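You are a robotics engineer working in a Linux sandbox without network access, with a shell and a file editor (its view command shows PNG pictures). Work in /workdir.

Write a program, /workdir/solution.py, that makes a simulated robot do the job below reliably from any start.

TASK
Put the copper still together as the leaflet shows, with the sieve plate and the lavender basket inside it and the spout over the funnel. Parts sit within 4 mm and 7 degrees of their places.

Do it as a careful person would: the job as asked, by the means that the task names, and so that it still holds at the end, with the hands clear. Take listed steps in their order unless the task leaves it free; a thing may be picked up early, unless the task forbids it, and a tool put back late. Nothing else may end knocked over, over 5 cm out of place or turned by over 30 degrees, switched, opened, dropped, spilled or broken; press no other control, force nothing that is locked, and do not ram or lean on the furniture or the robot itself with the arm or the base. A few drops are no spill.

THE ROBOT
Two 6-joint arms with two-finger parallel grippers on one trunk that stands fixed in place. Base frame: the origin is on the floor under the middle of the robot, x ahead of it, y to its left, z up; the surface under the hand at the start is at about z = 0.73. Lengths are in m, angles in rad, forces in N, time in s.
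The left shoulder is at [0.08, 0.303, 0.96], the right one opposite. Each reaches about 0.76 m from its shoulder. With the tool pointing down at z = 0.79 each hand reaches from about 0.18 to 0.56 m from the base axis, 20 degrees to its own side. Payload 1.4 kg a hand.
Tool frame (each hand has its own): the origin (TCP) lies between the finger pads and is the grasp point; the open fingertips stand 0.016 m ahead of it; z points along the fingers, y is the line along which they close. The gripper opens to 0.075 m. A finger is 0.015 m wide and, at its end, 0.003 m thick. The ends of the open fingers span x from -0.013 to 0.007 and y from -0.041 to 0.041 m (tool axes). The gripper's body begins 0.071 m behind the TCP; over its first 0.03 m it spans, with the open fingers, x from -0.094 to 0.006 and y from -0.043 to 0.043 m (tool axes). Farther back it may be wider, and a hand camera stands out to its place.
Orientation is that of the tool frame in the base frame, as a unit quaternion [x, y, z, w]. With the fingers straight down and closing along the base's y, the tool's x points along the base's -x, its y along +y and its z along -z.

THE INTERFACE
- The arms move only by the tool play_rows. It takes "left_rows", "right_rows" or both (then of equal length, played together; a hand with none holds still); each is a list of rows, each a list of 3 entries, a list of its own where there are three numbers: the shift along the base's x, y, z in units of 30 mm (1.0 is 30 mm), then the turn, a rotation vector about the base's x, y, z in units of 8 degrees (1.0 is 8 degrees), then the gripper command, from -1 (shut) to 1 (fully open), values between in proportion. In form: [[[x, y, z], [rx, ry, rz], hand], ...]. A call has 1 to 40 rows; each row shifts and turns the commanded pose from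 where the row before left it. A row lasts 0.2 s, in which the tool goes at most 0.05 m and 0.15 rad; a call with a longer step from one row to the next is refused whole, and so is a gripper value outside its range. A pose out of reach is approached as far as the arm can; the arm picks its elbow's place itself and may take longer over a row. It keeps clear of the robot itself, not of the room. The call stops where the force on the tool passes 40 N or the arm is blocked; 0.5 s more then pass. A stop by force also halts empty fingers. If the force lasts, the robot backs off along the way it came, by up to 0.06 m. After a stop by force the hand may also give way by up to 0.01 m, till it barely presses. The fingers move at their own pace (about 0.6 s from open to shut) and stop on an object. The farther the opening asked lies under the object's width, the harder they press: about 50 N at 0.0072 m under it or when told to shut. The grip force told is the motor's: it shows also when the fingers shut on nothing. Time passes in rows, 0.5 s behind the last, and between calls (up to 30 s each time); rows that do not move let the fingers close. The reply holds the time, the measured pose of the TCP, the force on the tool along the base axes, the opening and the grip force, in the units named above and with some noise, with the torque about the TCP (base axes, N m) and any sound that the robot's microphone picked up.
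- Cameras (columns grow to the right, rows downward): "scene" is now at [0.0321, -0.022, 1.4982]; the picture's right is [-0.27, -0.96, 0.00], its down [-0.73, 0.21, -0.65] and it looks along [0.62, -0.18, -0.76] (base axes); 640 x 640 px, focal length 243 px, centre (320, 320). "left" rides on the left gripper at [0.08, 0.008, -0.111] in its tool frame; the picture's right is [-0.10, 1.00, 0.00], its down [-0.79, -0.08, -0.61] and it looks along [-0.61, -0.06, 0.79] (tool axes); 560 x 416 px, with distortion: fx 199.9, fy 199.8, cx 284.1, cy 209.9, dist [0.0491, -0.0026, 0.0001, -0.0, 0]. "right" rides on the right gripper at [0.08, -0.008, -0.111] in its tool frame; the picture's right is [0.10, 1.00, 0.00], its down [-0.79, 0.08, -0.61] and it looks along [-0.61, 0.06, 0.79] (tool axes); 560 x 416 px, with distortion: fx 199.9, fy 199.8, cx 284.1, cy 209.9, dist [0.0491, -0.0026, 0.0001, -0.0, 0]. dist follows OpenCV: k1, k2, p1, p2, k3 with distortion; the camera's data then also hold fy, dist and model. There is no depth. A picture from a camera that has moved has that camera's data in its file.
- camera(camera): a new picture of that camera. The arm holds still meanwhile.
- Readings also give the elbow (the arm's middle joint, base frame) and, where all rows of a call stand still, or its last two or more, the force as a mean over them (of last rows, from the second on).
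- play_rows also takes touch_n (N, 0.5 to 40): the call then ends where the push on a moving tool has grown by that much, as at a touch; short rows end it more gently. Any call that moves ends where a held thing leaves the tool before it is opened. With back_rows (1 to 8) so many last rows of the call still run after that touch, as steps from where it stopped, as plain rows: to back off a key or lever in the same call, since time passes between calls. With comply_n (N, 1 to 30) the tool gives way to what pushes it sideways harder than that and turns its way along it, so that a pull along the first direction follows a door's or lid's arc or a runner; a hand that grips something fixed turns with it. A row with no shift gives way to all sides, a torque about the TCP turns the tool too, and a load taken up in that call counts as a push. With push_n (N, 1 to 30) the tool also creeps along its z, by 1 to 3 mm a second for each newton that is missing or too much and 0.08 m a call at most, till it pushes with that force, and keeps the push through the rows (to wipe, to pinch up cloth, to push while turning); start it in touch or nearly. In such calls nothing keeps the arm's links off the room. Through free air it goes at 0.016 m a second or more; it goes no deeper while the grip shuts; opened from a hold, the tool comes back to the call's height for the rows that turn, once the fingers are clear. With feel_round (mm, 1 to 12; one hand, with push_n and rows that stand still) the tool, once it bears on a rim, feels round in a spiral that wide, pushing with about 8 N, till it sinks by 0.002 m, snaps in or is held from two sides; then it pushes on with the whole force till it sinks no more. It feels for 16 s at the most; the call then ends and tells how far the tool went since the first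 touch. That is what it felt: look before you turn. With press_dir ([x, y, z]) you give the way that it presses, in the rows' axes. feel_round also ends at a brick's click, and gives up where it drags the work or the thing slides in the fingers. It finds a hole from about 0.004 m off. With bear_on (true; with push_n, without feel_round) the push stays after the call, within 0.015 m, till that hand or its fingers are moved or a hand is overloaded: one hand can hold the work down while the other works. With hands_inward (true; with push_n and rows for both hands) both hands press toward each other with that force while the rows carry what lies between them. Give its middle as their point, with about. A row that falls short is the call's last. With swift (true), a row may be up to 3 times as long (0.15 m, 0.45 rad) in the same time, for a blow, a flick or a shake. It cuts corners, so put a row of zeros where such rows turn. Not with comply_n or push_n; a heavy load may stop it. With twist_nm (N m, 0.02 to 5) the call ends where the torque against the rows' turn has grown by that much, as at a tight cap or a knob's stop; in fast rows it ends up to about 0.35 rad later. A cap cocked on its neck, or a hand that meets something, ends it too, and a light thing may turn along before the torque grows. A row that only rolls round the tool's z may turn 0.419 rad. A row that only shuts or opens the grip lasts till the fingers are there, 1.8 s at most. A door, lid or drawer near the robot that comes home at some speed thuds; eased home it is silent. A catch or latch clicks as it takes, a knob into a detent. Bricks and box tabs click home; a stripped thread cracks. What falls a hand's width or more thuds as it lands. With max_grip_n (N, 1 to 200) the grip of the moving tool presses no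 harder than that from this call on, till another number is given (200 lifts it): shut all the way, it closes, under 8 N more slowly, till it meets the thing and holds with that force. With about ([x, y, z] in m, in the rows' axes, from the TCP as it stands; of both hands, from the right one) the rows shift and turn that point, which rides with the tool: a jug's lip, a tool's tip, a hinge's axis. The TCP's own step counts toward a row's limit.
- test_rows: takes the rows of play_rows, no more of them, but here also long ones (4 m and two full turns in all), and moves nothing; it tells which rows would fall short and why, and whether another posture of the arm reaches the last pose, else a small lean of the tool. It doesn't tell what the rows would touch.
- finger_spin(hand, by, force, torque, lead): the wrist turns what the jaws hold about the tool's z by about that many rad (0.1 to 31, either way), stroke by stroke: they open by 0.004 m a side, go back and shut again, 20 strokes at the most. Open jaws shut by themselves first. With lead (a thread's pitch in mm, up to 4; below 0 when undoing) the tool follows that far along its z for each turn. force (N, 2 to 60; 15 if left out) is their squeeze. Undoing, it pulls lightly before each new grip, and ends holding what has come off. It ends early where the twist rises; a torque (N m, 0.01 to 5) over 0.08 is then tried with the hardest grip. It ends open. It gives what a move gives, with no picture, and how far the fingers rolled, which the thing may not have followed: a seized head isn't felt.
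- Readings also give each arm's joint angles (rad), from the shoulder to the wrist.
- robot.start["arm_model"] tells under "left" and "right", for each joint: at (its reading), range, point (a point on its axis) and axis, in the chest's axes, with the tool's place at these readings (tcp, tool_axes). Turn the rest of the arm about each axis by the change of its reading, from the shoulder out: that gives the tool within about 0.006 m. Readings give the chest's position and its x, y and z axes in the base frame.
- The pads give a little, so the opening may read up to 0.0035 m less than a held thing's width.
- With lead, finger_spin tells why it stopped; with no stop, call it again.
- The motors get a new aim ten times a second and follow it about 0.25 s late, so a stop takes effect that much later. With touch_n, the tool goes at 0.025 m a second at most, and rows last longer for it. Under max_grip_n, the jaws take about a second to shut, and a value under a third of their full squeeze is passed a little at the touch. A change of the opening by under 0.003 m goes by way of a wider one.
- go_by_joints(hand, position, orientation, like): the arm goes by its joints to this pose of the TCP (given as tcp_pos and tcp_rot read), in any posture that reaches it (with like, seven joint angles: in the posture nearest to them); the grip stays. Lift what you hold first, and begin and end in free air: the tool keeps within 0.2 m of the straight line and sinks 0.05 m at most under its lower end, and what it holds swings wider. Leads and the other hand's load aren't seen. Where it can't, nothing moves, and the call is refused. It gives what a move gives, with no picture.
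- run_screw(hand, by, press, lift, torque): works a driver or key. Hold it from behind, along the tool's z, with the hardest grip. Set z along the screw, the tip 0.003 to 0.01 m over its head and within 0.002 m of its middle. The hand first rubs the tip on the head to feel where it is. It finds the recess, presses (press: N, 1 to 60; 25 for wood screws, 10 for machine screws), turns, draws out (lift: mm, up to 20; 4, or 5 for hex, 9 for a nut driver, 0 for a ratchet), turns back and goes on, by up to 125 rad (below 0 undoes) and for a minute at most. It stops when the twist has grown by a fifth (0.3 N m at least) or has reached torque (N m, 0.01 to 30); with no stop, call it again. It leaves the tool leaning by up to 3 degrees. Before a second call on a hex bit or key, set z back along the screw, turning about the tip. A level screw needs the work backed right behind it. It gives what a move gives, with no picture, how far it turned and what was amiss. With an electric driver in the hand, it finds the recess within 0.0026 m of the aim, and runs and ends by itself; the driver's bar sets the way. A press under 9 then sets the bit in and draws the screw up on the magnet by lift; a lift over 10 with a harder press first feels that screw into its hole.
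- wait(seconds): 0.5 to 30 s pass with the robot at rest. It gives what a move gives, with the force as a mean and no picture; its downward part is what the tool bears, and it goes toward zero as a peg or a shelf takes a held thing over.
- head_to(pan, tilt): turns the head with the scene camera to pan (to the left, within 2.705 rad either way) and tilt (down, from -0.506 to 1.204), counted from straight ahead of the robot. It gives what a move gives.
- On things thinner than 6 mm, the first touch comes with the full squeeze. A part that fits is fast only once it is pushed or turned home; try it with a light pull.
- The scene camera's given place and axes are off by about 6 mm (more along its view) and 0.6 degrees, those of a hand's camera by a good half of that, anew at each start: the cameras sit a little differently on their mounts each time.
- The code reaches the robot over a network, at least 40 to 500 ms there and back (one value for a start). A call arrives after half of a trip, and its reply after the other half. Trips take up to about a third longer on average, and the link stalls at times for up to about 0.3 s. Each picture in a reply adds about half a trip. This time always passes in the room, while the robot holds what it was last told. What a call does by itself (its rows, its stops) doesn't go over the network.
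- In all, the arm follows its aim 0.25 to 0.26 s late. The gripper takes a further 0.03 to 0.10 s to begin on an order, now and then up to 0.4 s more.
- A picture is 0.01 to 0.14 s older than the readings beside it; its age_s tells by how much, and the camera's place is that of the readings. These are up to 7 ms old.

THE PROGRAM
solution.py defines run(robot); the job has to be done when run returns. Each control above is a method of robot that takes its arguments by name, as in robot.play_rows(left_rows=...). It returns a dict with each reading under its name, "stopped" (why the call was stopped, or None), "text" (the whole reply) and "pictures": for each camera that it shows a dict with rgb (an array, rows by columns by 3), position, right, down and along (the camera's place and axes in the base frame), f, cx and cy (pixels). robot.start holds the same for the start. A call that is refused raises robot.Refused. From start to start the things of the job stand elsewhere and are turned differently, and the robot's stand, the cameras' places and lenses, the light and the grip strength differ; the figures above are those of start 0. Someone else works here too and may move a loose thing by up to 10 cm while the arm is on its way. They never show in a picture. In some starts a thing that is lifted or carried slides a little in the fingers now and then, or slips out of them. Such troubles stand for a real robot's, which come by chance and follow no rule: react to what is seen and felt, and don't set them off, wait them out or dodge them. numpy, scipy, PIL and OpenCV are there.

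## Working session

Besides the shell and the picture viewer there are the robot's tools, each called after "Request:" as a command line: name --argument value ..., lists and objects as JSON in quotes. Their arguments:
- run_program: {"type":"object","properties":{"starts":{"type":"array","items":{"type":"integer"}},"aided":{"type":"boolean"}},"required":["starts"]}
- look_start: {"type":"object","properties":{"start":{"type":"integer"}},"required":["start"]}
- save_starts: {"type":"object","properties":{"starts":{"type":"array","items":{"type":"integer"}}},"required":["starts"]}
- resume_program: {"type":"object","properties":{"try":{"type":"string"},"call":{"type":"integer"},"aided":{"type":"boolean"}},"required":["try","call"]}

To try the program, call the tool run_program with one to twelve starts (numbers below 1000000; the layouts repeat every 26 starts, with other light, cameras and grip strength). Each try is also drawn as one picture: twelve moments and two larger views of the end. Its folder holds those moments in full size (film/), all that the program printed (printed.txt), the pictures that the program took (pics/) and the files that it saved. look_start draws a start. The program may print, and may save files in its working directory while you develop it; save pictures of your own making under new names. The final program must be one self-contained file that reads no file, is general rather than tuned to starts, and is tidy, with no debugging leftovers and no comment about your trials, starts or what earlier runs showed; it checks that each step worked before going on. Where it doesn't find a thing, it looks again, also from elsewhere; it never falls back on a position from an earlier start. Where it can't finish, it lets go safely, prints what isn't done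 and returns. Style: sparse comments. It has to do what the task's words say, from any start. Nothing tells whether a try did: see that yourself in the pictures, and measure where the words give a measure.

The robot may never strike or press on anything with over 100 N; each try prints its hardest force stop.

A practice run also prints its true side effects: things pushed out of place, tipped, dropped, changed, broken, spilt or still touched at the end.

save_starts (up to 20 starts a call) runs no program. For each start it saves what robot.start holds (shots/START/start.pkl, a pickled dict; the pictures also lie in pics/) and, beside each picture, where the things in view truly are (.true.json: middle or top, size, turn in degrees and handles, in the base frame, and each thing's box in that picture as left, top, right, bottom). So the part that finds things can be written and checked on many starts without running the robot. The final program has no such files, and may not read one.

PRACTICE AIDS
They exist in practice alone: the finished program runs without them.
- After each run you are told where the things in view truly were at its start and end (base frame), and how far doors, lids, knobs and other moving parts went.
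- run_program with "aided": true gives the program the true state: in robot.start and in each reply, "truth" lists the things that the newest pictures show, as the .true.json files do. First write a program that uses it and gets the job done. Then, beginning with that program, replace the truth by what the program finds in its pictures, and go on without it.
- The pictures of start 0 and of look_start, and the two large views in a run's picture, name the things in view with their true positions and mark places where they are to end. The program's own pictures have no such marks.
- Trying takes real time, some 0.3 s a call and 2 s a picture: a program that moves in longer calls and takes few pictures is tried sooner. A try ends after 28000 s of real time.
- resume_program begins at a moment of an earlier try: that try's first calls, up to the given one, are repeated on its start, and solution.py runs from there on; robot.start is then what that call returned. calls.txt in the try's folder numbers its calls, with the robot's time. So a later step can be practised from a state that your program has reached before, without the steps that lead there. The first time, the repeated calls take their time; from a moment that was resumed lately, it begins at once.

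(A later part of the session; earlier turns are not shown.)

```bash
cd /workdir; cat src/i_plan.py; cat dev/t_bias.py
```

```text
# ---------------------------------------------------------------- obstacles and paths

CELL, RINGS = 2 * MM, (0, 1, 2, 3, 5, 8, 12, 18, 24, 28, 32, 36)
NOTHING, EFFORT = np.zeros((0, 3)), np.array([1, 1, 0.8, 0.5, 0.5, 0.3])
PARK = {hand: np.array([0.1 * side, -0.45, 2.05, 1.3, 0, 0]) for hand, side in HANDS.items()}


class Terrain:
    """A height map of points and slabs. What is clear of it is also clear all the way up."""

    def __init__(self, points, slabs=(), floor=TABLE):
        corners = np.vstack([points[:, :2]] + [outline for outline, _ in slabs])
        self.low, self.floor = corners.min(0) - 0.08, floor
        self.size = ((corners.max(0) + 0.08 - self.low) / CELL).astype(int)
        heights = np.full(self.size, floor, np.float32)
        np.maximum.at(heights.ravel(), self.cells(points), points[:, 2])
        heights = cv2.morphologyEx(heights, cv2.MORPH_CLOSE, np.ones((3, 3)))
        for outline, top in slabs:
            cells = ((outline - self.low) / CELL).astype(np.int32)[:, ::-1]
            inside = cv2.fillConvexPoly(np.zeros(self.size, np.uint8), cells, 1)
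            heights[(inside > 0) & (heights < top)] = top
        self.layers = np.empty((len(RINGS), heights.size), np.float32)
        for k in range(RINGS[-1] + 1):
            if k in RINGS:
                self.layers[RINGS.index(k)] = heights.ravel()
            kernel = cv2.getStructuringElement(cv2.MORPH_RECT if k % 2 else cv2.MORPH_CROSS, (3, 3))
            heights = cv2.dilate(heights, kernel)

    def cells(self, points):
        x, y = (((points[..., k] - self.low[k]) / CELL).astype(np.int32).clip(0, self.size[k] - 1) for k in (0, 1))
        return x * self.size[1] + y

    def room(self, points, rings=len(RINGS)):
        """At least so far are these points from everything."""
        cells, z = self.cells(points), points[..., 2].astype(np.float32)
        room = np.minimum(z - self.layers[0, cells], RINGS[rings - 1] * CELL)
        for k in range(1, rings):
            room = np.minimum(room, np.maximum(z - self.layers[k, cells], RINGS[k - 1] * CELL))
        (_, _, under), (front, side, top) = PLATFORM.cloud.min(0), PLATFORM.cloud.max(0)
        beside = np.maximum(points[..., 0] - front, abs(points[..., 1]) - side)
        beyond = np.maximum(beside, np.maximum(z - top, under - z))
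        return np.minimum(room, beyond)

    def lift(self, points, ring):
        """How far these points must rise to be above all that lies within a ring's reach of them."""
        return max((self.layers[ring, self.cells(points)] - points[:, 2]).max(), 0)


@functools.cache
def probes(hand, *widths):
    """Points on a gripper that opens to these widths, with the room that each must keep."""
    cloud = FINGERS[1].cloud
    corners = FINGERS[1].pieces[0].corners
    tip = np.vstack([corners, *np.linspace(corners[1:4:2], corners[5::2], 9)[1:-1],
                     thinned(cloud[cloud[:, 2] > -0.012], 9 * MM)])
    shank = np.vstack([p.corners for p in FINGERS[1].pieces[1:]] + [thinned(cloud[cloud[:, 2] < -0.012], 0.016)])
    finger_points = np.vstack([tip + Y * w / 2 for w in widths] + [np.unique(shank, axis=0) + Y * max(widths) / 2])
    body = np.vstack([PALM.cloud[PALM.cloud[:, 2] > -0.15], CAMERAS[hand].cloud])
    points = np.vstack([finger_points, finger_points * (1, -1, 1), thinned(body, 0.024), PALM.pieces[0].corners,
                        CAMERAS[hand].pieces[0].corners])
    return points, np.interp(-points[:, 2], (-0.005, 0.03, 0.07), (1.5 * MM, 4 * MM, 8 * MM))


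def bulk(hand, q):
    """Centres of spheres that cover a gripper roughly."""
    return apply(forward(hand, q), np.array([[0, 0, -0.01], [0.05, 0, -0.11], [-0.01, 0, -0.08], [-0.07, 0, -0.08]]))


class Arm:
    """An arm where it is believed to be mounted, for planning in true joint angles."""

    def __init__(self, hand, stand):
        self.hand, self.stand = hand, stand

    def tool(self, q):
        return self.stand @ forward(self.hand, q)

    def joints(self, T):
        return inverse(self.hand, inv(self.stand) @ T)

    def link_room(self, terrain, q):
        """Room between the links and the terrain, the arm's own shoulder and the other arm, which is parked."""
        hand, idle = self.hand, other(self.hand)
        points, gripper, links = chain(hand, q)[0], bulk(hand, q), limbs(hand, q)
        own = segment_distance(gripper, points[..., :2, :] - [0.1 * Z, 0 * Z], points[..., 1:3, :]).min((-1, -2)) - 0.1
        parked = np.vstack([bulk(idle, PARK[idle]), limbs(idle, PARK[idle])[::2]])
        apart = norm(np.concatenate([gripper, links[..., -3:, :]], -2)[..., None, :] - parked, axis=-1).min((-1, -2))
        ahead = dot(points[..., 4, :] - root(hand), turns(2, q[..., 0])[..., 0]) - 0.08
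        return np.min([terrain.room(apply(self.stand, links)).min(-1) - LIMB_RADIUS, own, apart - 0.14, ahead], 0)

    def room(self, terrain, q, width, load=NOTHING):
        """Room round the whole arm. `load` holds points in the tool's frame."""
        points, keep = probes(self.hand, round(width, 3))
        points, keep = np.vstack([points, load]), np.r_[keep, np.full(len(load), 2 * MM)]
        return np.minimum((terrain.room(apply(self.tool(q), points), 8) - keep).min(-1), self.link_room(terrain, q))

    def hover(self, terrain, T, width, load=NOTHING):
        """The lowest pose straight above this one from which the arm can travel."""
        poses = shifted(T, np.outer(np.arange(0.02, 0.125, 0.005), Z))
        q, margin = self.joints(poses)
        room = np.minimum(self.room(terrain, q, width, load), 0.018)
        worse = (margin < 0.04) | ((room < 0) & (np.maximum.accumulate(room) > 0))
        return poses[np.where(np.cumsum(worse), -1, room).argmax()]

    def route(self, terrain, start, goal, width, load=NOTHING, wanted=0.014):
        """Joint positions that lead to the goal with room to spare, or None."""
        ends = np.array([start, goal])
        tools, at_ends = self.tool(ends), np.minimum(self.room(terrain, ends, width, load), wanted) - 2.5 * MM

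        def clear(a, b):
            q = np.linspace(a, b, int(abs(b - a).max() / 0.025) + 2)
            away = norm(self.tool(q)[:, None, :3, 3] - tools[:, :3, 3], axis=2)
            return (self.room(terrain, q, width, load) >= np.minimum(wanted, (at_ends + 0.15 * away).min(1))).all()

        if clear(start, goal):
            return [goal]
        rng = np.random.default_rng(0)
        shifts = np.vstack([np.outer([0.03, 0.06, 0.1, 0.15], Z), rng.normal(size=(100, 3)) * 0.05 + 0.04 * Z])
        between = rng.dirichlet((1, 1, 0.5), 500) @ [start, goal, PARK[self.hand]]
        between += rng.normal(size=(500, 6)) * (0.2, 0.3, 0.3, 0.3, 0.2, 0.3) - (0, 0.15, 0.1, 0, 0, 0)
        nodes = np.vstack([self.joints(shifted(tools[:, None], shifts))[0].reshape(-1, 6), between, PARK[self.hand]])
        nodes = nodes[(nodes > LOWEST + 0.1).all(1) & (nodes < HIGHEST - 0.1).all(1) & (nodes[:, 2] > 0.65)]
        nodes = np.vstack([ends, nodes[self.room(terrain, nodes, width, load) > wanted + 2 * MM]])
        lengths, checked = norm((nodes[:, None] - nodes) * EFFORT, axis=2) + 0.15, set()
        for _ in range(400):
            path, before = [0], dijkstra(lengths, indices=1, return_predecessors=True)[1]
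            if before[0] < 0:
                break
            while path[-1] != 1:
                path.append(before[path[-1]])
            legs = set(zip(path, path[1:]))
            blocked = [leg for leg in legs - checked if not clear(*nodes[list(leg)])]
            if not blocked:
                return nodes[path[1:]]
            checked |= legs
            for a, b in blocked:
                lengths[a, b] = lengths[b, a] = 0
        if wanted > 0.01 and terrain.floor == TABLE:
            return self.route(terrain, start, goal, width, load, wanted / 2)
        return None


# ---------------------------------------------------------------- grasps and relays

AROUND = 24
ROOMY, TIGHT = 0.018, 0.0105  # how much wider than a part the fingers come down
LET_GO = 2 / 3  # the share of that by which they open again
TOPPLY = ('funnel', 'thermometer', 'pillar')
Carry = collections.namedtuple('Carry', 'cost hand grasp axis width spare target final')


class Grasps:
    """Tool poses in a part's frame, one row of them round the grip's axis for each place, depth and lean."""

    def __init__(self, name, makeshift):
        self.name, self.ways = name, PARTS[name].ways or AROUND
        depths = np.array([1, 5.5, 10] + [11.8] * makeshift) * MM
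        grips = [(grip, 0) for grip in PARTS[name].grips]
        grips += [(grip, 3) for grip in MAKESHIFT_GRIPS.get(name, []) if makeshift]
        rows = [row for grip, penalty in grips for row in self.rows(*grip, depths, penalty)]
        self.poses, self.cost, self.width, self.axis = map(np.array, zip(*rows))

    def rows(self, a, b, width, depths, penalty):
        a, b = (end * MM * Z if np.isscalar(end) else np.array(end) * MM for end in (a, b))
        axis, length, width = frame(a, aligning(Z, unit(b - a))), norm(b - a), width * MM
        cloud, around = thinned(SHAPES[self.name].cloud, 4 * MM), np.arange(AROUND) * 2 * np.pi / AROUND
        sites = [length / 2] if length < 0.012 else np.linspace(4 * MM, length - 4 * MM, int(length / 0.015) + 2)
        for site, depth, lean in itertools.product(sites, depths, np.arange(-130, 131, 10) * DEG):
            poses = axis @ frame(site * Z, pointing(around, lean)) @ frame(-depth * Z)
            x, _, z = apply(inv(poses[0]), np.linspace(a, b, 30)).T
            contact = length * ((z < 0.0135) & (z > -0.015) & (x < 0.005) & (x > 0.867 * z - 0.0135)).mean()
            near = cloud[norm(cloud - poses[0, :3, 3], axis=1) < 0.07]
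            near = apply(inv(poses if self.ways == 1 else poses[:1]), near)
            near[..., 1] = abs(near[..., 1]) - width / 2
            pinched = np.min([p.distance(near).min(-1) for p in FINGERS[1].pieces[:2]], 0) < -1.2 * MM
            cost = np.where(pinched, np.inf, np.zeros(AROUND))
            cost += penalty + 2.5 * max(1 - contact / 0.014, 0) + 3 * (depth > 0.011)
            if self.ways == 4:
                cost += np.where(np.arange(AROUND) % 6, np.inf, 60 * site)
            if contact > 3.5 * MM and np.isfinite(cost).any():
                yield poses, cost, width, np.array([a, b])

    def room(self, terrain, hand, tools, rows, widths):
        room = np.zeros(len(tools))
        for width in set(self.width[rows]):
            points, keep = probes(hand, *(min(width + w, OPEN) for w in widths))
            these = np.flatnonzero(self.width[rows] == width)
            for some in np.array_split(these, len(these) // 400 + 1):
                room[some] = (terrain.room(apply(tools[some], points), 6) - keep).min(1, initial=1)
        return room

    def own_cost(self, R, spare):
        """What each grasp costs wherever the part rests in this rotation, the fingers coming straight down."""
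        cloud, tools = apply(frame(X, R), SHAPES[self.name].cloud), frame(X, R) @ self.poses
        lean = np.arccos(-tools[..., 2, 2].clip(-1, 1))
        cost = self.cost + (lean / (45 * DEG)) ** 2 + (tools[..., 2, 1] / 0.4) ** 2
        if R[2, 2] > 0.99:
            overhead = tools[..., 2, :3] @ unit(MOUNT['right'][:3, 3] * (1, 0, 1))
            cost += np.interp(overhead, np.cos([32 * DEG, 10 * DEG]), (0, 4))
        cost[(lean > 95 * DEG) | (abs(tools[..., 2, 1]) > 0.65)] = np.inf
        if not PARTS[self.name].ways and R[2, 2] > 0.9999:
            row = np.flatnonzero(np.isfinite(cost[:, 0]))
            which, picks = row, tools[row, 0]
        else:
            which = np.nonzero(np.isfinite(cost))
            row, picks = which[0], tools[which]
        extra = tightness(self.room(Terrain(cloud, floor=-1), 'right', picks, row, [spare]) + 1.5 * MM)
        cost[which] += extra[:, None] if which is row else extra
        return cost

    def costs(self, arms, terrain, T, own, spare, rise):
        """The cost of every grasp for each arm with the part at T: (arms, rows, around)."""
        costs = np.full((len(arms), *own.shape), np.inf, np.float32)
        row, column = np.nonzero(np.isfinite(own))
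        tools = T @ self.poses[row, column]
        for k, arm in enumerate(arms):
            q, margin = arm.joints(np.array([tools, shifted(tools, rise * Z)]))
            margin = margin.min(0)
            good = np.flatnonzero(margin > (0.07 if spare > TIGHT else 0.035))
            room = self.room(terrain, arm.hand, tools[good], row[good], [0, spare])
            if T[0, 3] < 0.38:
                low, high = (self.room(terrain, arm.hand, shifted(tools[good], up * Z), row[good], [spare])
                             for up in (0.015, 0.04))
                room = np.minimum(room, np.minimum(low, np.maximum(high, -MM)))
            room = np.minimum(room, arm.link_room(terrain, q[:, good]).min(0) / 2)
            which = row[good], column[good]
            costs[k][which] = own[which] + tightness(room) + strain(q[0, good], margin[good])
        return costs

    def folded(self, costs):
        """The least cost among grasps that the part's symmetry makes alike."""
        return costs.reshape(2, -1, self.ways, AROUND // self.ways).min(2)


def strain(q, margin):
    return 3 * np.exp(-margin / 0.15) + 0.15 * dot(q[:, 4:], q[:, 4:])


def tightness(room):
    return np.where(room > -1.2 * MM, 4 * np.exp(-np.maximum(room, -0.01) / (2.5 * MM)) + 8 * (room < 0), np.inf)


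grasps_of = functools.lru_cache(3)(Grasps)


def standing(name, R, spot):
    """The pose of a part in this rotation with its middle over a spot and its lowest point on it."""
    shape = SHAPES[name]
    return frame(spot - np.r_[(R @ shape.centre)[:2], (np.vstack(shape.hulls) @ R[2]).min()], R)


def plan_transfer(grasps, T, goal, arms, terrain, stopovers, spare, whim):
    """The next carry that brings a part nearer to its goal, if need be by way of one or two stopovers."""
    name = grasps.name
    own = functools.cache(lambda up, spare: grasps.own_cost(aligning(unit(np.array(up)), Z), spare))

    def costs(pose, spare, rise=0.03):
        return grasps.costs(arms, terrain, pose, own(tuple(pose[2, :3].round(2)), spare), spare, rise)

    def step(target, put, cost, final):
        k, row, fold = np.unravel_index((first + grasps.folded(put)).argmin(), first.shape)
        a, b = (fold + c[k, row, fold::first.shape[2]].argmin() * first.shape[2] for c in (take, put))
        target = target @ flat(0, 0, 0, (b - a) * 2 * np.pi / AROUND)
        grasp = T @ grasps.poses[row, a]
        return Carry(cost, arms[k].hand, grasp, grasps.axis[row], grasps.width[row], spare, target, final)

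    take = costs(T, spare)
    take += whim * np.random.default_rng(whim).random(take.shape[:2])[..., None]
    first = grasps.folded(take)
    best, last, stops = (np.inf,), np.zeros_like(first), []
    if goal is not None:
        put = costs(goal, LET_GO * spare, terrain.lift(apply(goal, SHAPES[name].cloud), 3) + 0.02)
        last = grasps.folded(put)
        best = step(goal, put, (first + last).min(), True)
    for batch in stopovers if np.isfinite(first).any() and np.isfinite(last).any() and best[0] > 13 else ():
        for release, rest in batch:
            put = costs(release, spare)
            again = put if rest is release else costs(rest, spare)
            penalty = (6 if name in TOPPLY else 3) + 2 * (rest is not release)
            stops.append((release, put, grasps.folded(put).ravel() + penalty, grasps.folded(again).ravel()))
        if stops:
            puts, takes = (np.array([stop[k] for stop in stops]) for k in (2, 3))
            onward = (takes + last.ravel()).min(1) if goal is not None else np.zeros(len(stops))
            onward = np.minimum(onward, (takes + (puts + onward[:, None]).min(0)).min(1))
            total = (first.ravel() + puts).min(1) + onward
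            if total.min() < best[0]:
                best = step(*stops[total.argmin()][:2], total.min(), False)
        if best[0] < 24:
            break
    return best if np.isfinite(best[0]) else None


@functools.cache
def rolling(name):
    """For each whole degree of tilt, the tilt at which a part comes to rest on level ground."""
    shape, rest = body(name), np.arange(181)
    heights = ((shape.cloud.mean(0) - np.vstack(shape.hulls)) @ turns(1, rest * DEG)[:, 2].T).max(0)
    downhill = np.array([min(rest[max(k - 6, 0):k + 7], key=heights.__getitem__) for k in rest])
    for _ in range(40):
        rest = downhill[rest]
    return rest


def rest_tilts(name):
    return sorted(set(rolling(name)) - {0})


def toppled(name, T):
    """Where a part comes to rest that is let go of at this pose on level ground."""
    shape, tilt = SHAPES[name], tilt_of(T)
    fall = rot(unit(cross(Z, T[:3, 2])) * (rolling(name)[round(tilt / DEG)] * DEG - tilt))
    if name == 'swan':
        fall = aligning(T[:3, :3] @ SWAN_SIDES[int(T[2, 1] < 0)][2], Z)
    return standing(name, fall @ T[:3, :3], np.r_[apply(T, shape.centre)[:2], apply(T, shape.cloud)[:, 2].min()])


def relay_attitudes(name, T):
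    """Groups of ways to put a part down for a while: its rotation at release and at rest, and how many yaws to try."""
    fallen = toppled(name, T)
    as_it_is = [(T[:3, :3], fallen[:3, :3], 8)] * int(norm(difference(fallen, T)[3:]) > 5 * DEG)
    if name == 'swan':
        return [[(R, R, 12) for R in SWAN_SIDES], as_it_is]
    upright, rests, ways = np.eye(3), [tilt for tilt in rest_tilts(name) if tilt < 170], PARTS[name].ways
    rolls = spins(4)[1:] if ways == 1 else [upright]
    lying = [turns(1, tilt * DEG) @ R for tilt in rests for R in rolls]
    if ways == 1 and abs(tilt_of(T) - np.pi / 2) < 0.1:
        lying = [T[:3, :3]]
    falls = [(rest + 0.55 * (np.flatnonzero(rolling(name) == rest)[-1] - rest), rest) for rest in [0] + rests]
    falling = [(turns(1, release * DEG) @ R, turns(1, rest * DEG) @ R, 6) for release, rest in falls for R in rolls
               if rest + 10 < release < tilt_of(T) / DEG]
    return [[(upright, upright, {0: 1, 4: 5, 1: 8}[ways])], [(R, R, 8) for R in lying], falling + as_it_is]
from spy import *
from t_mount import stream
import glob,sys
rows=collections.defaultdict(list)
for d in sorted(sum((glob.glob('/workdir/runs/'+p) for p in sys.argv[1:]),[])):
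    if not glob.glob(d+'/rec.pkl'): continue
    R=stream(d+'/rec.pkl');F={};fin=None;first={}
    for r in R:
        F.update(r['truth'])
        if r['tag']=='final': fin=r;FF=dict(F)
    if fin is None or 'base' not in FF: continue
    G=truth_pose(FF['base']);B=fin['things']
    for n in PARTS:
        if n not in FF or n in('bucket','swan'): continue
        t=(FF[n]['centre']-apply(G,drawn(n)))[:2]*1e3;b=(apply(B[n],SHAPES[n].centre)-apply(B['base'],drawn(n)))[:2]*1e3
        p=PARTS[n].parent;p={'swan':'helmet','bucket':'pillar'}.get(p,p)
        tp=t*0 if p=='base' else (FF[p]['centre']-apply(G,drawn(p)))[:2]*1e3;bp=b*0 if p=='base' else (apply(B[p],SHAPES[p].centre)-apply(B['base'],drawn(p)))[:2]*1e3
        if norm(t)<8: rows[n].append(np.r_[t,b,t-b,t-tp,b-bp,norm(t)])
for n,v in rows.items():
    v=np.array(v);print('%-12s %d'%(n,len(v)),*['%s %5.1f %5.1f (%.1f %.1f)'%(k,*v[:,2*i:2*i+2].mean(0),*v[:,2*i:2*i+2].std(0)) for i,k in enumerate(('true','bel','t-b','rel true','rel bel'))],'max %.1f'%v[:,-1].max())
```

```bash
cd /workdir; sed -n 175,500p src/h_world.py
```

```text
        for name, step, count in (('table', 0.015 * X, 5), ('table', 0.015 * Y, 5), ('leaflet', 0.01 * Y, 3)):
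            if name in pose:
                self.explain(clues, [name])
                starts = pose[name] @ frame(np.outer(np.arange(-count, count + 1), step))
                T = max((fit(SHAPES[name], T, resting(10, 3), views) for T in starts), key=lambda f: f[1])[0]
                pose[name] = flat(*T[:2, 3], TABLE, yaw_of(T))

    def follow_base(self):
        """The base was found in a new place: what is seated on it has gone along."""
        belief = self.belief
        if 'base' in belief.last_seen:
            move = belief.pose['base'] @ inv(belief.last_seen.pop('base'))
            for name in self.seated & self.resting_parts().keys():
                belief.put(name, move @ belief.pose[name], loose(3, 1))

    def find_boards(self, clues):
        self.explain(clues, BOARDS)
        places = self.places(0.005, [0.014])[:, :, 0]
        wood = ground_map(clues, places, LIKENESS[PINE] - LIKENESS[GREY])
        left = places[..., 1] > self.belief.pose['table'][1, 3]
        for name, side in zip(BOARDS, (left, ~left)):
            spot, R = best_patch(wood * side, places, (0.1, 0.145))
            rotations = [R @ turns(2, (half + a) * DEG) for half in (0, 180) for a in (-3, 0, 3)]
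            found = candidates(SHAPES[name], clues, [spot], rotations, lambda spot: [0], resting(10, 4), 4, 8)
            if found and found[0][0] > SURE:
                ways = [flat(*found[0][2][:2, 3], TABLE, yaw_of(found[0][2]) + half) for half in (0, np.pi)]
                self.belief.put(name, max(ways, key=lambda T: self.holders_filled(T, clues)), resting(15, 3))

    @staticmethod
    def holders_filled(board, clues):
        """The evidence for parts in the holders of a board at this pose, which tells its ends apart."""
        evidence = 0
        for name, slot in SLOTS.items():
            T = board @ frame(slot)
            views = [c.view for c in best_views(clues, T[:3, 3] + 0.04 * Z, 5)]
            evidence += fit(SHAPES[name], T, resting(4, 3, 2), views)[1]
        return evidence

    def homes(self, name):
        """The holder and the seat in which a part may be."""
        pose = self.belief.pose
        slot = [apply(pose['cooler board'], np.array(SLOTS[name]))] if name in SLOTS and 'cooler board' in pose else []
        return slot + ([self.goal(name)[:3, 3]] if self.ready_for(name) else [])

    def floors(self, name, spot):
        """The heights above the table at which a part may stand near a spot."""
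        homes, inside = [home[2] - TABLE for home in self.homes(name) if norm(home[:2] - spot) < 0.03], False
        heights = [home + perched for home in homes for perched in (0, PERCHED)]
        for board in FLOORS.keys() & self.belief.pose.keys():
            beyond = (abs(apply(inv(self.belief.pose[board]), np.r_[spot, 0])) - SHAPES[board].cloud.max(0))[:2].max()
            heights += FLOORS[board] * int(beyond < 0.025)
            inside |= beyond < -0.025
        return sorted(set(heights + [0] * (not inside)))

    def collides(self, name, T):
        if self.ready_for(name) and norm(self.goal(name)[:3, 3] - T[:3, 3]) < 0.02:
            return False
        points, pose = apply(T, SHAPES[name].cloud[::7]), self.belief.pose
        if any(SHAPES[n].pieces[0].distance(apply(inv(pose[n]) @ T, SHAPES[name].centre)) < 2 * MM
               for n in FLOORS if n in pose):
            return True
        return any(norm(apply(U, SHAPES[n].centre) - points.mean(0)) < 0.1
                   and (SHAPES[n].distance(apply(inv(U), points)) < -2 * MM).mean() > 0.05
                   for n, U in self.resting_parts().items() if n != name)

    def polish(self, name, T, clues):
        """Fits a part once more, finds the bucket's spout, and sets it straight if it seems to stand."""
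        shape = SHAPES[name]
        clues = best_views(clues, apply(T, shape.centre), 6)
        if name == 'bucket':
            options = [T @ frame(R=R) for R in spins(60)]
            T = max(options, key=lambda U: sum(c.scan(shape, U, np.zeros((1, 3)))[0] for c in clues))
        views = [c.view for c in clues]
        T, support, _ = fit(shape, T, loose(3, 10), views)
        if name == 'swan' and tilt_of(T) > 20 * DEG:
            T, support = self.refit_swan(T, views)
        if tilt_of(T) < 20 * DEG:
            U, standing, _ = fit(shape, straightened(shape, T), resting(3, 10, 3), views)
            if standing > support - 0.04 or tilt_of(T) < 4 * DEG:
                return straightened(shape, U), standing
        return T, support

    def refit_swan(self, T, views):
        """A fallen swan neck also nearly fits when slid along its bow or sunk into its shadow."""
        shape, bow = SHAPES['swan'], frame((-0.019, 0, 0.002))
        for angles in (np.arange(-18, 19, 6), (-3, 0, 3)):
            slid = T @ bow @ frame(R=turns(1, np.array(angles) * DEG)) @ inv(bow)
            lying = [toppled('swan', U) for U in slid]
            lying = [shifted(U, (TABLE + floor - apply(U, shape.cloud)[:, 2].min()) * Z)
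                     for U in lying for floor in self.floors('swan', apply(U, shape.centre)[:2])]
            fits = [fit(shape, U, loose(3, 6), views) for U in [*slid, *lying]]
            T, support, _ = max(fits, key=lambda f: f[1] * np.sqrt(f[2]))
        return T, support

    def guesses(self, name, clues, spots, rotations, keep):
        prior = loose(3, 6 if tilt_of(rotations[-1]) == 0 else 12)
        return candidates(body(name), clues, spots, rotations, functools.partial(self.floors, name), prior, keep)

    def find_parts(self, names, clues, least=0.0):
        """Accepts the clearest finds first, so that their pixels no longer mislead the search for the rest."""
        belief, tried, pool = self.belief, collections.defaultdict(list), []
        for upright, count, bar in ROUNDS:
            missing, leads = [name for name in names if name not in belief.pose and bar > least], []
            if missing:
                self.explain(clues)
            for name in missing:
                places = self.places(0.005, body(name).centre[2] + np.array([0, 0.014] if upright else [-0.01, 0.004]))
                leads += [(name, spot) for spot in seeds(body(name), clues, places, count, tried[name, upright])]
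            for name in missing:
                before = tried[name, upright]
                spots = [] if before else [home[:2] for home in self.homes(name)]
                for finder, spot in [] if spots and upright and name in SLOTS else leads:
                    if alike(name, finder) and all(norm(spot - old) > 0.008 for old in before + spots):
                        spots.append(spot)
                before += spots
                found = self.guesses(name, clues, spots, attitudes(name, upright), len(spots) + 3)
                pool += [(support, self.distrust(name, T), name, T) for support, _, T in found if support > 0.3]
            for support, distrust, name, T in sorted(pool, key=lambda entry: entry[1] - entry[0]):
                wanted = name in missing and name not in belief.pose
                if wanted and support - distrust > bar - 0.08 and not self.collides(name, T):
                    T, better = self.polish(name, T, clues)
                    if np.clip(support, better, better + 0.1) - distrust > bar:
                        belief.put(name, T, self.doubt(name, T))
                        self.log[name] = (support, better, bar)  #dev

    def contest(self, names, clues):
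        """A missing part may have been taken for another: seeks all of its colour anew, if that finds more of them."""
        belief, before = self.belief, copy.deepcopy(vars(self.belief))
        rivals = [n for n in self.resting_parts() if n not in self.seated and any(alike(n, name) for name in names)]
        for name in rivals:
            belief.drop(name)
        self.find_parts(names + rivals, clues)
        if len(belief.pose) <= len(before['pose']):
            vars(belief).update(before)

    def reconsider(self, name, views):
        """Tries a part in all its attitudes on close pictures. Tells whether another one fits clearly better."""
        T, clues = self.belief.pose[name], [Clues(view) for view in views]
        self.explain(clues, [name])
        bar = max(fit(body(name), T, loose(3, 12), views)[1] + 0.04, SURE)
        rotations = [*attitudes(name, True), *attitudes(name, False)]
        for support, _, U in self.guesses(name, clues, [apply(T, body(name).centre)[:2]], rotations, 10):
            if support > bar and not self.collides(name, U):
                U = self.polish(name, U, clues)[0]
                self.belief.put(name, U, self.doubt(name, U))
                return True
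        return False

    def distrust(self, name, T):
        """Grows each time that a closer look did not show the part so. Few things come to rest upside down."""
        misses = [U for n, U in self.misses if n == name and norm(apply(T - U, SHAPES[n].centre)) < 0.015]
        distrust = sum(0.05 if T[:3, 2] @ U[:3, 2] > 0.9 else 0.03 for U in misses)
        return distrust + 0.07 * (tilt_of(T) > 145 * DEG and name not in REVERSIBLE) - faintness(name, T)

    def find_cloth(self, clues):
        """Models green cloth as a mound over its footprint."""
        self.explain(clues)
        places = self.places(0.003, [0.01])[:, :, 0]
        green = ground_map(clues, places, LIKENESS[GREEN] ** 2, False) > 0.5
        green = cv2.morphologyEx(green.astype(np.uint8), cv2.MORPH_OPEN, np.ones((5, 5)))
        depth = cv2.distanceTransform(green, cv2.DIST_L2, 3)
        self.cloth = (places + Z * np.minimum(0.003 * 1.6 * depth, 0.11)[..., None])[depth > 0]

    def terrain(self, without=(), floor=TABLE):
        """The obstacles. What was lost from sight may still be about where it was, or sit askew on its seat."""
        belief = self.belief
        things = [*(dict(self.misses) | belief.pose).items()]
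        things += [(name, shifted(self.seat(name), 2 * PERCHED * Z)) for name in PARTS
                   if name in belief.last_seen and name not in belief.pose and self.ready_for(name)]
        points = [apply(T, SHAPES[name].cloud) for name, T in things if name not in (*without, 'table', *belief.holder)]
        y = belief.pose['table'][1, 3] if 'table' in belief.pose else -0.03
        trunk = np.array(rectangle(-0.03, 0, 0.11, 0.09)), 2
        wall = np.array(rectangle(0.35, y - 0.62, 0.55, 0.05)), 2
        cabinet = np.array(rectangle(0.45, y + 0.7, 0.45, 0.05)), 0.95
        return Terrain(np.vstack(points + [self.cloth]), [trunk, wall, cabinet], floor)

    def free_spots(self, name, terrain, count=14):
        """Level spots with room for a part, well spread, away from the base and the table's edge."""
        belief, reach = self.belief, SHAPES[name].radius
        spots = grid(belief.pose['table'][:2, 3], (0.31, 0.49), 0.01, [0]).reshape(-1, 3)
        ring = np.vstack([spins(16)[:, 0] * r for r in np.linspace(0, 0.8 * reach + 0.006, 6)])
        heights = terrain.layers[0, terrain.cells(spots[:, None] + ring)]
        spots[:, 2] = heights[:, 0]
        good = (np.ptp(heights, axis=1) < MM) & (spots[:, 2] < TABLE + 0.02)
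        good &= SHAPES['base'].distance(apply(inv(belief.pose['base']), spots)) > reach + 0.02
        for x, y, r in RECESSES * ('boiler board' in belief.pose):
            for side in (1, -1):
                good &= norm(spots - apply(belief.pose['boiler board'], side * np.array([x, y, 0])), axis=1) > r + reach
        spots = spots[good & (np.min([norm(spots - root(hand), axis=1) for hand in HANDS], 0) < 0.58)]
        room = terrain.room(spots * (1, 1, 0) + (TABLE + 0.051) * Z)
        merit = room - 0.05 * norm(spots[:, :2] - (0.38, -0.05), axis=1)
        chosen = []
        while len(chosen) < count and len(spots):
            chosen.append(spots[merit.argmax()])
            far = norm(spots - chosen[-1], axis=1) > 0.06
            spots, merit = spots[far], merit[far]
        return chosen

    def swivels(self, terrain):
        """Poses of the swan neck with its inlet on the holder's post and its outlet in the hole or on level ground."""
        slot, inlet = self.belief.pose['cooler board'] @ frame(SLOTS['swan']), frame((-0.06, 0, 0.065))
        poses, cloud = [slot], SHAPES['swan'].cloud
        for R in spins(12)[1:]:
            pivot = slot @ inlet @ frame(R=R)
            ground = terrain.layers[0, terrain.cells(apply(pivot, 0.12 * X + 0.016 * spins(8)[:, 0]))]
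            T = pivot @ frame(R=turns(1, (slot[2, 3] - ground.max()) / 0.12)) @ inv(inlet)
            clear = terrain.room(apply(T, cloud[(cloud[:, 0] > -0.04) & (cloud[:, 2] > 9 * MM)])).min() > 6 * MM
            on_table = (abs(apply(T, 0.06 * X) - self.belief.pose['table'][:3, 3])[:2] < (0.32, 0.5)).all()
            poses += [T] * int(np.ptp(ground) < MM and ground.max() < TABLE + 0.02 and clear and on_table)
        return poses

    def stopovers(self, name, T, terrain, shunned=None):
        """Batches of ways to put a part down for a while, as its poses at release and at rest, the plainest first."""
        def away(point):
            return shunned is None or norm((point - shunned)[:2]) > 0.14

        def way(release, rest, R, spot):
            pose = standing(name, R @ release, spot)
            return pose, pose if rest is release else standing(name, R @ rest, spot)

        if name == 'swan' and 'cooler board' in self.belief.pose:
            yield [(pose, pose) for pose in self.swivels(terrain) if away(pose[:3, 3])]
        spots = [spot for spot in self.free_spots(name, terrain) if away(spot)]
        for group in relay_attitudes(name, T):
            for some in [spots[:5], spots[5:]] if sum(yaws for _, _, yaws in group) > 8 else [spots]:
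                yield [way(release, rest, R, spot)
                       for release, rest, yaws in group for spot in some for R in spins(yaws)]

    def plan(self, name, wanted, shunned=None, whim=0, without=()):
        """The next carry of a part: with room to spare if that goes well enough, else tight or by a makeshift grip."""
        T, terrain, plans = self.belief.pose[name], self.terrain([name, *without]), []
        goal, arms = self.goal(name) if wanted else None, [self.arm(hand) for hand in HANDS]
        for makeshift, spare in itertools.product((False, True)[:2 - len(without)], (ROOMY, TIGHT)):
            stopovers = self.stopovers(name, T, terrain, shunned)
            plan = plan_transfer(grasps_of(name, makeshift), T, goal, arms, terrain, stopovers, spare, whim)
            plans += [plan._replace(cost=plan.cost + 4 * (spare == TIGHT))] if plan else []
            if any(plan.cost < (30 if spare == ROOMY and not makeshift else 45) for plan in plans):
                break
            T = T @ flat(0, 0, 0, 0 if PARTS[name].ways else np.pi / AROUND)
        return min(plans, key=lambda plan: plan.cost, default=None)

    def crowder(self, name):
        """The nearest loose part without which this one could be taken."""
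        parts = self.resting_parts()
        distances = {n: norm((T - parts[name])[:2, 3]) for n, T in parts.items() if n != name and n not in self.seated}
        return next((n for n in sorted(distances, key=distances.get)[:3] if self.plan(name, True, without=[n])), None)

    def resting_parts(self):
        return {name: T for name, T in self.belief.pose.items() if name in PARTS and name not in self.belief.holder}

    def ready_for(self, name):
        return 'base' in self.belief.pose and all(self.in_place(n) for n in bearers(name) if n != 'base')

    def seat(self, name):
        """Where a part belongs on the parts under it."""
        pose, part = self.belief.pose, PARTS[name]
        yaw, parent = yaw_of(pose['base']), pose[part.parent]
        if name == 'swan':
            inlet, outlet = apply(parent, 0.056 * Z), apply(pose['coil'], 0.078 * Z)
            return flat(*(inlet + outlet)[:2] / 2, parent[2, 3] + part.seat[2], np.arctan2(*(outlet - inlet)[1::-1]))
        if name == 'bucket':
            yaw += wrap(yaw_of(parent) - yaw, np.pi / 2) / 2
        return flat(*apply(parent, part.seat), yaw)

    def astray(self, name, T):
        return (T[:3, 3] - apply(self.belief.pose['base'], drawn(name))) * (1, 1, 0)

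    def goal(self, name):
        """A part's seat, whose play is used to get back towards the drawing."""
        seat = self.seat(name)
        astray = self.astray(name, seat) * (name in (*TOWER, 'sieve', 'basket', 'funnel'))
        return shifted(seat, -unit(astray) * min(0.7 * norm(astray), 0.9 * MM))

    def misfit(self, name):
        """The twist from a part's seat to where it is, about its middle."""
        T, centre = self.belief.world(name), frame(SHAPES[name].centre)
        return difference(T @ centre, spun(name, self.seat(name), T) @ centre)

    def fault(self, name):
        """How far a part is from its seat and from the drawing, as a share of what is allowed."""
        off, astray = self.misfit(name), self.astray(name, self.belief.world(name))
        return max(norm(off[:3]) / (3.5 * MM), norm(off[3:]) / DEG / (4.5 if name in WOBBLY else 6),
                   norm(astray) / MM / (3.2 if name in TOWER else 4.5))

    def in_place(self, name):
        return name in self.seated and name in self.resting_parts() and self.ready_for(name) and self.fault(name) < 1.6

    def inside(self, name):
        """Whether a part seems to be down in its seat, rather than beside it or on its rim."""
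        off = self.misfit(name)
        return norm(off[:2]) < 5 * MM and abs(off[2]) < 2.8 * MM and norm(off[3:]) < (12 if name in WOBBLY else 5) * DEG

    def settle(self, name, limit=1.0):
        """A part that is seen to stand about straight stands exactly so, in its seat or on a known floor."""
        T = self.belief.pose[name]
        self.seated.discard(name)
        if self.ready_for(name) and self.inside(name):
            noise = resting(0.7, 99, 0.4, 5) if name in WOBBLY else resting(2, 99, 0.4, 0.7)
            self.belief.expect(name, spun(name, self.seat(name), T), noise, PARTS[name].parent)
            if self.fault(name) < limit:
                self.seated.add(name)
        elif tilt_of(T) < 2.5 * DEG:
            holders = [home[2] for home in self.homes(name) if norm(home - T[:3, 3]) < 0.008]
            z = min(holders or TABLE + np.array(self.floors(name, T[:2, 3])), key=lambda z: abs(z - T[2, 3]))
            if holders or abs(z - T[2, 3]) < 2.5 * MM:
                self.belief.expect(name, flat(*T[:2, 3], z, yaw_of(T)), resting(99, 99, 0.3, 0.3))

    def covered(self, name):
        """Whether a seated part bears or hides a later one, which then vouches for it."""
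        later = [n for n in PARTS if name in bearers(n) or HIDDEN_BY.get(name) == n]
        return name in self.seated and any(map(self.in_place, later))

    def blocker(self, name):
        """The highest of the later parts that stand over this part or over its seat."""
        parts, order = self.resting_parts(), list(PARTS)
        own = [apply(T, SHAPES[name].cloud[::5]) for T in (self.belief.world(name), self.goal(name))]
        zone = Terrain(np.vstack(own) * (1, 1, -1), floor=-9)
        clouds = {n: apply(T, SHAPES[n].cloud[::5]) for n, T in parts.items() if order.index(n) > order.index(name)}
        over = [n for n, cloud in clouds.items() if (cloud[:, 2] > -zone.layers[1, zone.cells(cloud)]).any()]
        return max(over, key=lambda n: clouds[n][:, 2].max(), default=None)
```

```bash
cd /workdir/dev; export OMP_NUM_THREADS=1 OPENBLAS_NUM_THREADS=1; ls ../runs | tail -40; python t_bias.py '02[5-9]*' '030*'; cat ../src/c_shapes.py
```

```text
026_start10
026_start2
026_start6
026_start7
027_start28
027_start29
027_start33
027_start34
027_start36
027_start41
027_start43
027_start45
028_start52
028_start53
028_start54
028_start55
028_start56
028_start57
028_start58
028_start59
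029_start59
029_start60
029_start61
029_start62
029_start63
029_start64
029_start65
029_start66
029_start67
029_start68
029_start69
029_start70
030_start60
030_start61
030_start63
030_start64
030_start71
030_start72
030_start73
030_start74
flask        26 true   0.2   0.2 (0.9 0.8) bel   0.2   0.2 (0.6 0.6) t-b   0.0  -0.0 (0.6 0.4) rel true   0.2   0.2 (0.9 0.8) rel bel   0.2   0.2 (0.6 0.6) max 2.7
pillar       26 true   0.1   0.1 (0.4 0.4) bel   0.1   0.1 (0.2 0.2) t-b  -0.0  -0.1 (0.5 0.5) rel true   0.1   0.1 (0.4 0.4) rel bel   0.1   0.1 (0.2 0.2) max 1.2
burner       26 true  -0.1  -0.5 (0.8 0.7) bel  -0.2  -0.5 (0.5 0.5) t-b   0.1   0.1 (0.7 0.6) rel true  -0.1  -0.5 (0.8 0.7) rel bel  -0.2  -0.5 (0.5 0.5) max 1.9
funnel       26 true   0.6   0.6 (0.8 1.2) bel   0.7   0.4 (0.6 0.9) t-b  -0.1   0.2 (0.5 0.5) rel true   0.3   0.4 (0.6 0.9) rel bel   0.5   0.2 (0.5 0.8) max 3.2
stove        26 true   0.5  -0.6 (0.8 0.6) bel   0.4  -0.7 (0.5 0.3) t-b   0.1   0.1 (0.7 0.6) rel true   0.5  -0.6 (0.8 0.6) rel bel   0.4  -0.7 (0.5 0.3) max 2.2
boiler       26 true   0.9  -0.9 (1.1 0.6) bel   0.7  -0.9 (0.5 0.6) t-b   0.2   0.0 (0.9 0.5) rel true   0.4  -0.2 (0.6 0.5) rel bel   0.3  -0.1 (0.4 0.5) max 3.1
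coil         26 true   1.0   0.2 (0.7 0.9) bel   1.3   0.7 (0.4 0.8) t-b  -0.2  -0.5 (0.5 0.5) rel true   0.9   0.2 (0.8 0.8) rel bel   1.1   0.6 (0.5 0.8) max 2.4
sieve        26 true   1.1  -0.9 (1.3 0.9) bel   1.2  -1.0 (0.8 0.8) t-b  -0.1   0.1 (1.0 0.7) rel true   0.2  -0.0 (0.7 0.7) rel bel   0.5  -0.1 (0.6 0.6) max 4.1
column       26 true   0.9  -0.7 (1.0 0.9) bel   0.8  -0.7 (0.7 0.8) t-b   0.1   0.0 (0.9 0.6) rel true   0.0   0.2 (0.6 0.6) rel bel   0.1   0.1 (0.6 0.5) max 3.1
basket       26 true   1.2  -0.5 (1.3 1.1) bel   1.1  -0.6 (1.0 1.2) t-b   0.1   0.0 (1.0 0.7) rel true   0.3   0.2 (0.5 0.7) rel bel   0.3   0.2 (0.6 0.6) max 4.1
helmet       26 true   0.8  -0.7 (1.2 0.8) bel   0.5  -0.7 (1.0 0.5) t-b   0.2   0.0 (1.1 0.5) rel true  -0.2  -0.0 (0.6 0.9) rel bel  -0.2  -0.0 (0.6 0.6) max 3.2
thermometer  26 true   0.8  -0.3 (1.4 0.9) bel   0.6  -0.1 (1.3 0.9) t-b   0.3  -0.2 (1.1 0.6) rel true   0.1   0.4 (0.7 0.7) rel bel   0.1   0.6 (0.6 0.7) max 3.0


# ---------------------------------------------------------------- the kit (mm)

class Part:
    """A shape, where it belongs on its parent, how many ways round it fits (0: any) and where to pinch it."""

    def __init__(self, parent, seat, ways, grips, *pieces):
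        self.parent, self.seat, self.ways, self.grips = parent, np.array(seat) * MM, ways, grips
        self.shape = Shape(*pieces)


SWAN_PATH = [(-52.2, 0, 72.4), (-35.9, 0, 81.8), (-18.5, 0, 84.9), (3.3, 0, 81.6), (22.7, 0, 71.8), (41.1, 0, 55),
             (53.5, 0, 38.5), (59.3, 0, 25.7), (60, 0, 15)]
# A grip is a stretch of an axis and the width round it. The parts are listed in the leaflet's order.
PARTS = {
    'flask': Part('base', (97, 0, 10), 0, [(2, 27.5, 34), (38, 48, 17)],
                  Lathe([(0, 0, BLUE), (15.8, 0), (17, 1.3), (17, 27.7), (8.5, 38), (8.5, 48), (0, 48)])),
    'pillar': Part('base', (35, 0, 4), 4, [(35, 78, 18)], box((-9, 9), (-9, 9), (0, 78), PINE)),
    'burner': Part('base', (-85, 0, 16), 0, [(1, 17.5, 30)],
                   Lathe([(0, 0, BRASS), (14, 0), (15, 1), (15, 17.5), (12, 20.7), (7, 22), (7, 26), (2.8, 26, WHITE),
                          (2.8, 31), (0, 31)])),
    'funnel': Part('flask', (0, 0, 36), 0, [(21.6, 30, 34)],
                   Lathe([(2.5, 0, WHITE), (4.3, 0), (4.3, 9.4), (17, 21.6), (17, 30), (15.2, 30), (15.2, 23),
                          (2.5, 10.9), (2.5, 0.01)])),
    'stove': Part('base', (-85, 0, 16), 0, [(26, 48, 58)],
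                  Lathe([(26.5, 0, BLACK), (29, 0), (29, 48), (26.5, 48), (26.5, 0.01)])),
    'bucket': Part('pillar', (0, 0, 68), 1, [(32, 69, 56.6)],
                   Lathe([(0, 10, COPPER), (28.3, 10), (28.3, 68.7), (27.5, 70), (26.2, 70), (25.8, 68), (25.8, 12.5),
                          (0, 12.5)], vague=[6]),
                   box((-19, 19), (-19, 19), (0, 10), BRASS),
                   Tube([(28, 0, 20), (59.5, 0, 19), (62, 0, 16.5), (62, 0, 9)], 3, BRASS)),
    'boiler': Part('stove', (0, 0, 42), 0, [(56, 70, 42)],
                   Lathe([(0, 0, COPPER), (23.5, 0), (23.5, 5.5), (28.7, 5.7), (31.7, 9.5), (33.6, 14.3),
                          (36.7, 26.7, BRASS), (37.4, 28), (36.7, 29.3, COPPER), (34.9, 41.3), (27.5, 51), (21, 56),
                          (21, 70), (18.6, 70), (18.6, 56), (0, 56)], vague=[13, 14])),
    'coil': Part('bucket', (0, 0, 12.5), 0, [(65, 78, 18), (20, 42, 48)],
                 Lathe([(0, 0, COPPER), (23.6, 0), (24.9, 1.2), (24.9, 3), (24, 4), (24, 42), (18, 42), (18, 3),
                        (4.3, 3), (4.3, 65), (9, 65), (9, 78), (6.6, 78), (5.2, 75), (5.2, 68), (0, 68)],
                       vague=[4, 5, 6, 7, 8])),
    'sieve': Part('boiler', (0, 0, 53.5), 0, [(16.4, 26, 12)],
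                  Lathe([(0, 0, STEEL), (17, 0), (17, 2), (2.4, 2, BRASS), (2.4, 16.4), (6, 16.4), (6, 25.5), (5, 26.5),
                         (0, 26.5)])),
    'column': Part('boiler', (0, 0, 62), 0, [(22, 52, 42)],
                   Lathe([(13, 0, COPPER), (16.8, 0), (16.8, 8), (21, 8), (21, 43.5, BRASS), (21.6, 45), (21.6, 47.3),
                          (21, 48.7, COPPER), (21, 52), (18.6, 52), (18.6, 25), (13, 25), (13, 0.01)], vague=[10, 11])),
    'basket': Part('column', (0, 0, 24), 0, [(28, 37.5, 12), (1, 16, 34.4)],
                   Lathe([(0, 0, ANY), (16, 0), (17.2, 1.1), (17.2, 16), (15.8, 15.8, PURPLE), (2.4, 15.2, ANY),
                          (2.4, 28, BRASS), (6, 28), (6, 37), (5, 38), (0, 38)], vague=[5])),
    'helmet': Part('column', (0, 0, 44), 0, [(46, 56, 18)],
                   Lathe([(0, 0, COPPER), (16.8, 0), (16.8, 8), (21, 8), (25.1, 12), (27.8, 19.7), (26.6, 28.1),
                          (20.3, 36.1), (11.8, 41.6), (9, 45.7), (9, 56), (6.6, 56), (5.2, 53), (5.2, 46), (0, 46)])),
    'swan': Part('helmet', (60, 0, -9), 1, [((-60, 0, 76), (-60, 0, 91), 18), ((-20, 0, 85), (0, 0, 82.3), 8.8)],
                 Lathe([(0, 56, BRASS), (2.6, 56), (4, 59), (4, 65), (9, 65), (9, 91), (4.2, 91), (4.2, 77.5),
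                        (0, 77.5)], at=(-60, 0, 0), vague=[7]),
                 Lathe([(0, 0, BRASS), (2.6, 0), (4, 3), (4, 9), (8, 9), (8, 17), (0, 17)], at=(60, 0, 0)),
                 Tube(SWAN_PATH, 4.2, COPPER)),
    'thermometer': Part('swan', (-60, 0, 77.5), 0, [(21, 31, 26)],
                        Lathe([(0, 0, STEEL), (2.9, 0), (2.9, 21), (13, 21), (13, 31), (12.2, 31, WHITE), (0, 31)])),
}
MAKESHIFT_GRIPS = {
    'pillar': [(0, 35, 18)], 'funnel': [(0, 9.4, 8.6)], 'stove': [(0, 26, 58)], 'bucket': [(10, 32, 56.6)],
    'boiler': [(0, 4, 54)], 'coil': [(0, 20, 48.5)], 'sieve': [(-1, 3, 34)], 'column': [(0, 8, 33.6), (8, 22, 42)],
    'helmet': [(0, 8, 33.6), (18, 26, 55)], 'thermometer': [(2, 19, 5.8)],
    'swan': [((60, 0, 9), (60, 0, 17), 16), ((-60, 0, 65), (-60, 0, 76), 18)]
            + [(SWAN_PATH[k], SWAN_PATH[k + 1], 8.8) for k in (1, 3, 4, 5)],
}
SHAPES = {name: part.shape for name, part in PARTS.items()} | {
    'base': Shape(box((-145, 145), (-60, 60), (0, 16), WALNUT),
                  Lathe([(16.3, 16, BRASS), (25.3, 16), (25.3, 20), (23.7, 22), (16.3, 22), (16.3, 16.01)],
                        at=(-85, 0, 0)),
                  Mark(circle(97, 0, 18), 16, WALNUT, WALNUT), Mark(rectangle(35, 0, 9.6, 9.6), 16, WALNUT, WALNUT),
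                  Mark(rectangle(0, -47, 45, 6.5), 16, WHITE, WALNUT)),
    'boiler board': Shape(box((-100, 100), (-145, 145), (0, 12), PINE)),
    'cooler board': Shape(box((-100, 100), (-145, 145), (0, 16), PINE),
                          Lathe([(0, 16, PINE), (9, 16), (9, 72), (0, 72)], at=(-60, 112, 0))),
    'leaflet': Shape(Hull([(x, y, z) for x in (-210, 210) for y, z in ((-96, 0), (-92, 0), (44, 264), (40, 265))], ANY),
                     step=4 * MM),
    'table': Shape(Hull([(x, y, z) for x, y in rectangle(0, 0, 350, 530) for z in (0, -0.1)], GREY), step=0.05),
}
SWAN_SIDES = [aligning(unit(np.array([-0.075, side, -0.1])), Z) for side in (1, -1)]
TUB = Shape(PARTS['bucket'].shape.pieces[0])


# ---------------------------------------------------------------- the gripper (mm, tool axes)

def finger(side):
    sections = [(15, -2.6, 6.6, -0.3, 2.6), (-12, -26, 6.9, -0.2, 6.9), (-30.2, -42.3, 7.8, 1.2, 13.3),
                (-48, -65.7, 8, 2.7, 20.5), (-55, -88.5, 8.1, 2.6, 22.6), (-67, -89, 8.5, 3.5, 22)]
    hulls = [Hull([(x, side * y, s[0]) for s in pair for x in s[1:3] for y in s[3:]], BLACK, crease=-2)
             for pair in zip(sections, sections[1:])]
    for hull in hulls:
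        z = hull.corners[hull.ends, 2]
        real = (z[:, 0] != z[:, 1]) | (z[:, 0] > 0)
        hull.ends, hull.faces = hull.ends[real], hull.faces[real]
    return Shape(*hulls)


FINGERS = {side: finger(side) for side in (1, -1)}
PALM = Shape(box((-94, 8), (-60, 60), (-84, -67), BLACK), box((-94, 8), (-46, 46), (-101, -84), BLACK),
             box((-60, -20), (-40, 40), (-70, -60), BLACK),
             Lathe([(0, -200, BLACK), (32, -200), (32, -101), (0, -101)], at=(-44, 0, 0)), step=6 * MM)
CAMERAS = {hand: Shape(Hull(apply(mount, box((-14, 14), (-14, 14), (-27, -1), BLACK).corners) / MM, BLACK),
                       Tube([(-15, 0, -118), apply(mount, -0.015 * Z) / MM], 8, BLACK), step=6 * MM)
           for hand, mount in MOUNT.items()}
LIMB_RADIUS = 0.047
PLATFORM = Shape(box((-170, 168), (-445, 445), (810, 842), BLACK), step=0.05)


def limbs(hand, q):
    """Centres of the spheres that cover an arm from its upper arm to its wrist."""
    points, axes, _ = chain(hand, q)
    shoulder, elbow, pitch, wrist = (points[..., k, :] for k in (1, 2, 3, 4))
    return np.stack([shoulder + t * (elbow - shoulder) for t in (0.6, 0.8)]
                    + [elbow + t * (pitch - elbow) for t in np.linspace(0, 1, 6)]
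                    + [wrist, wrist + 0.04 * axes[..., 4, :]], -2)
```

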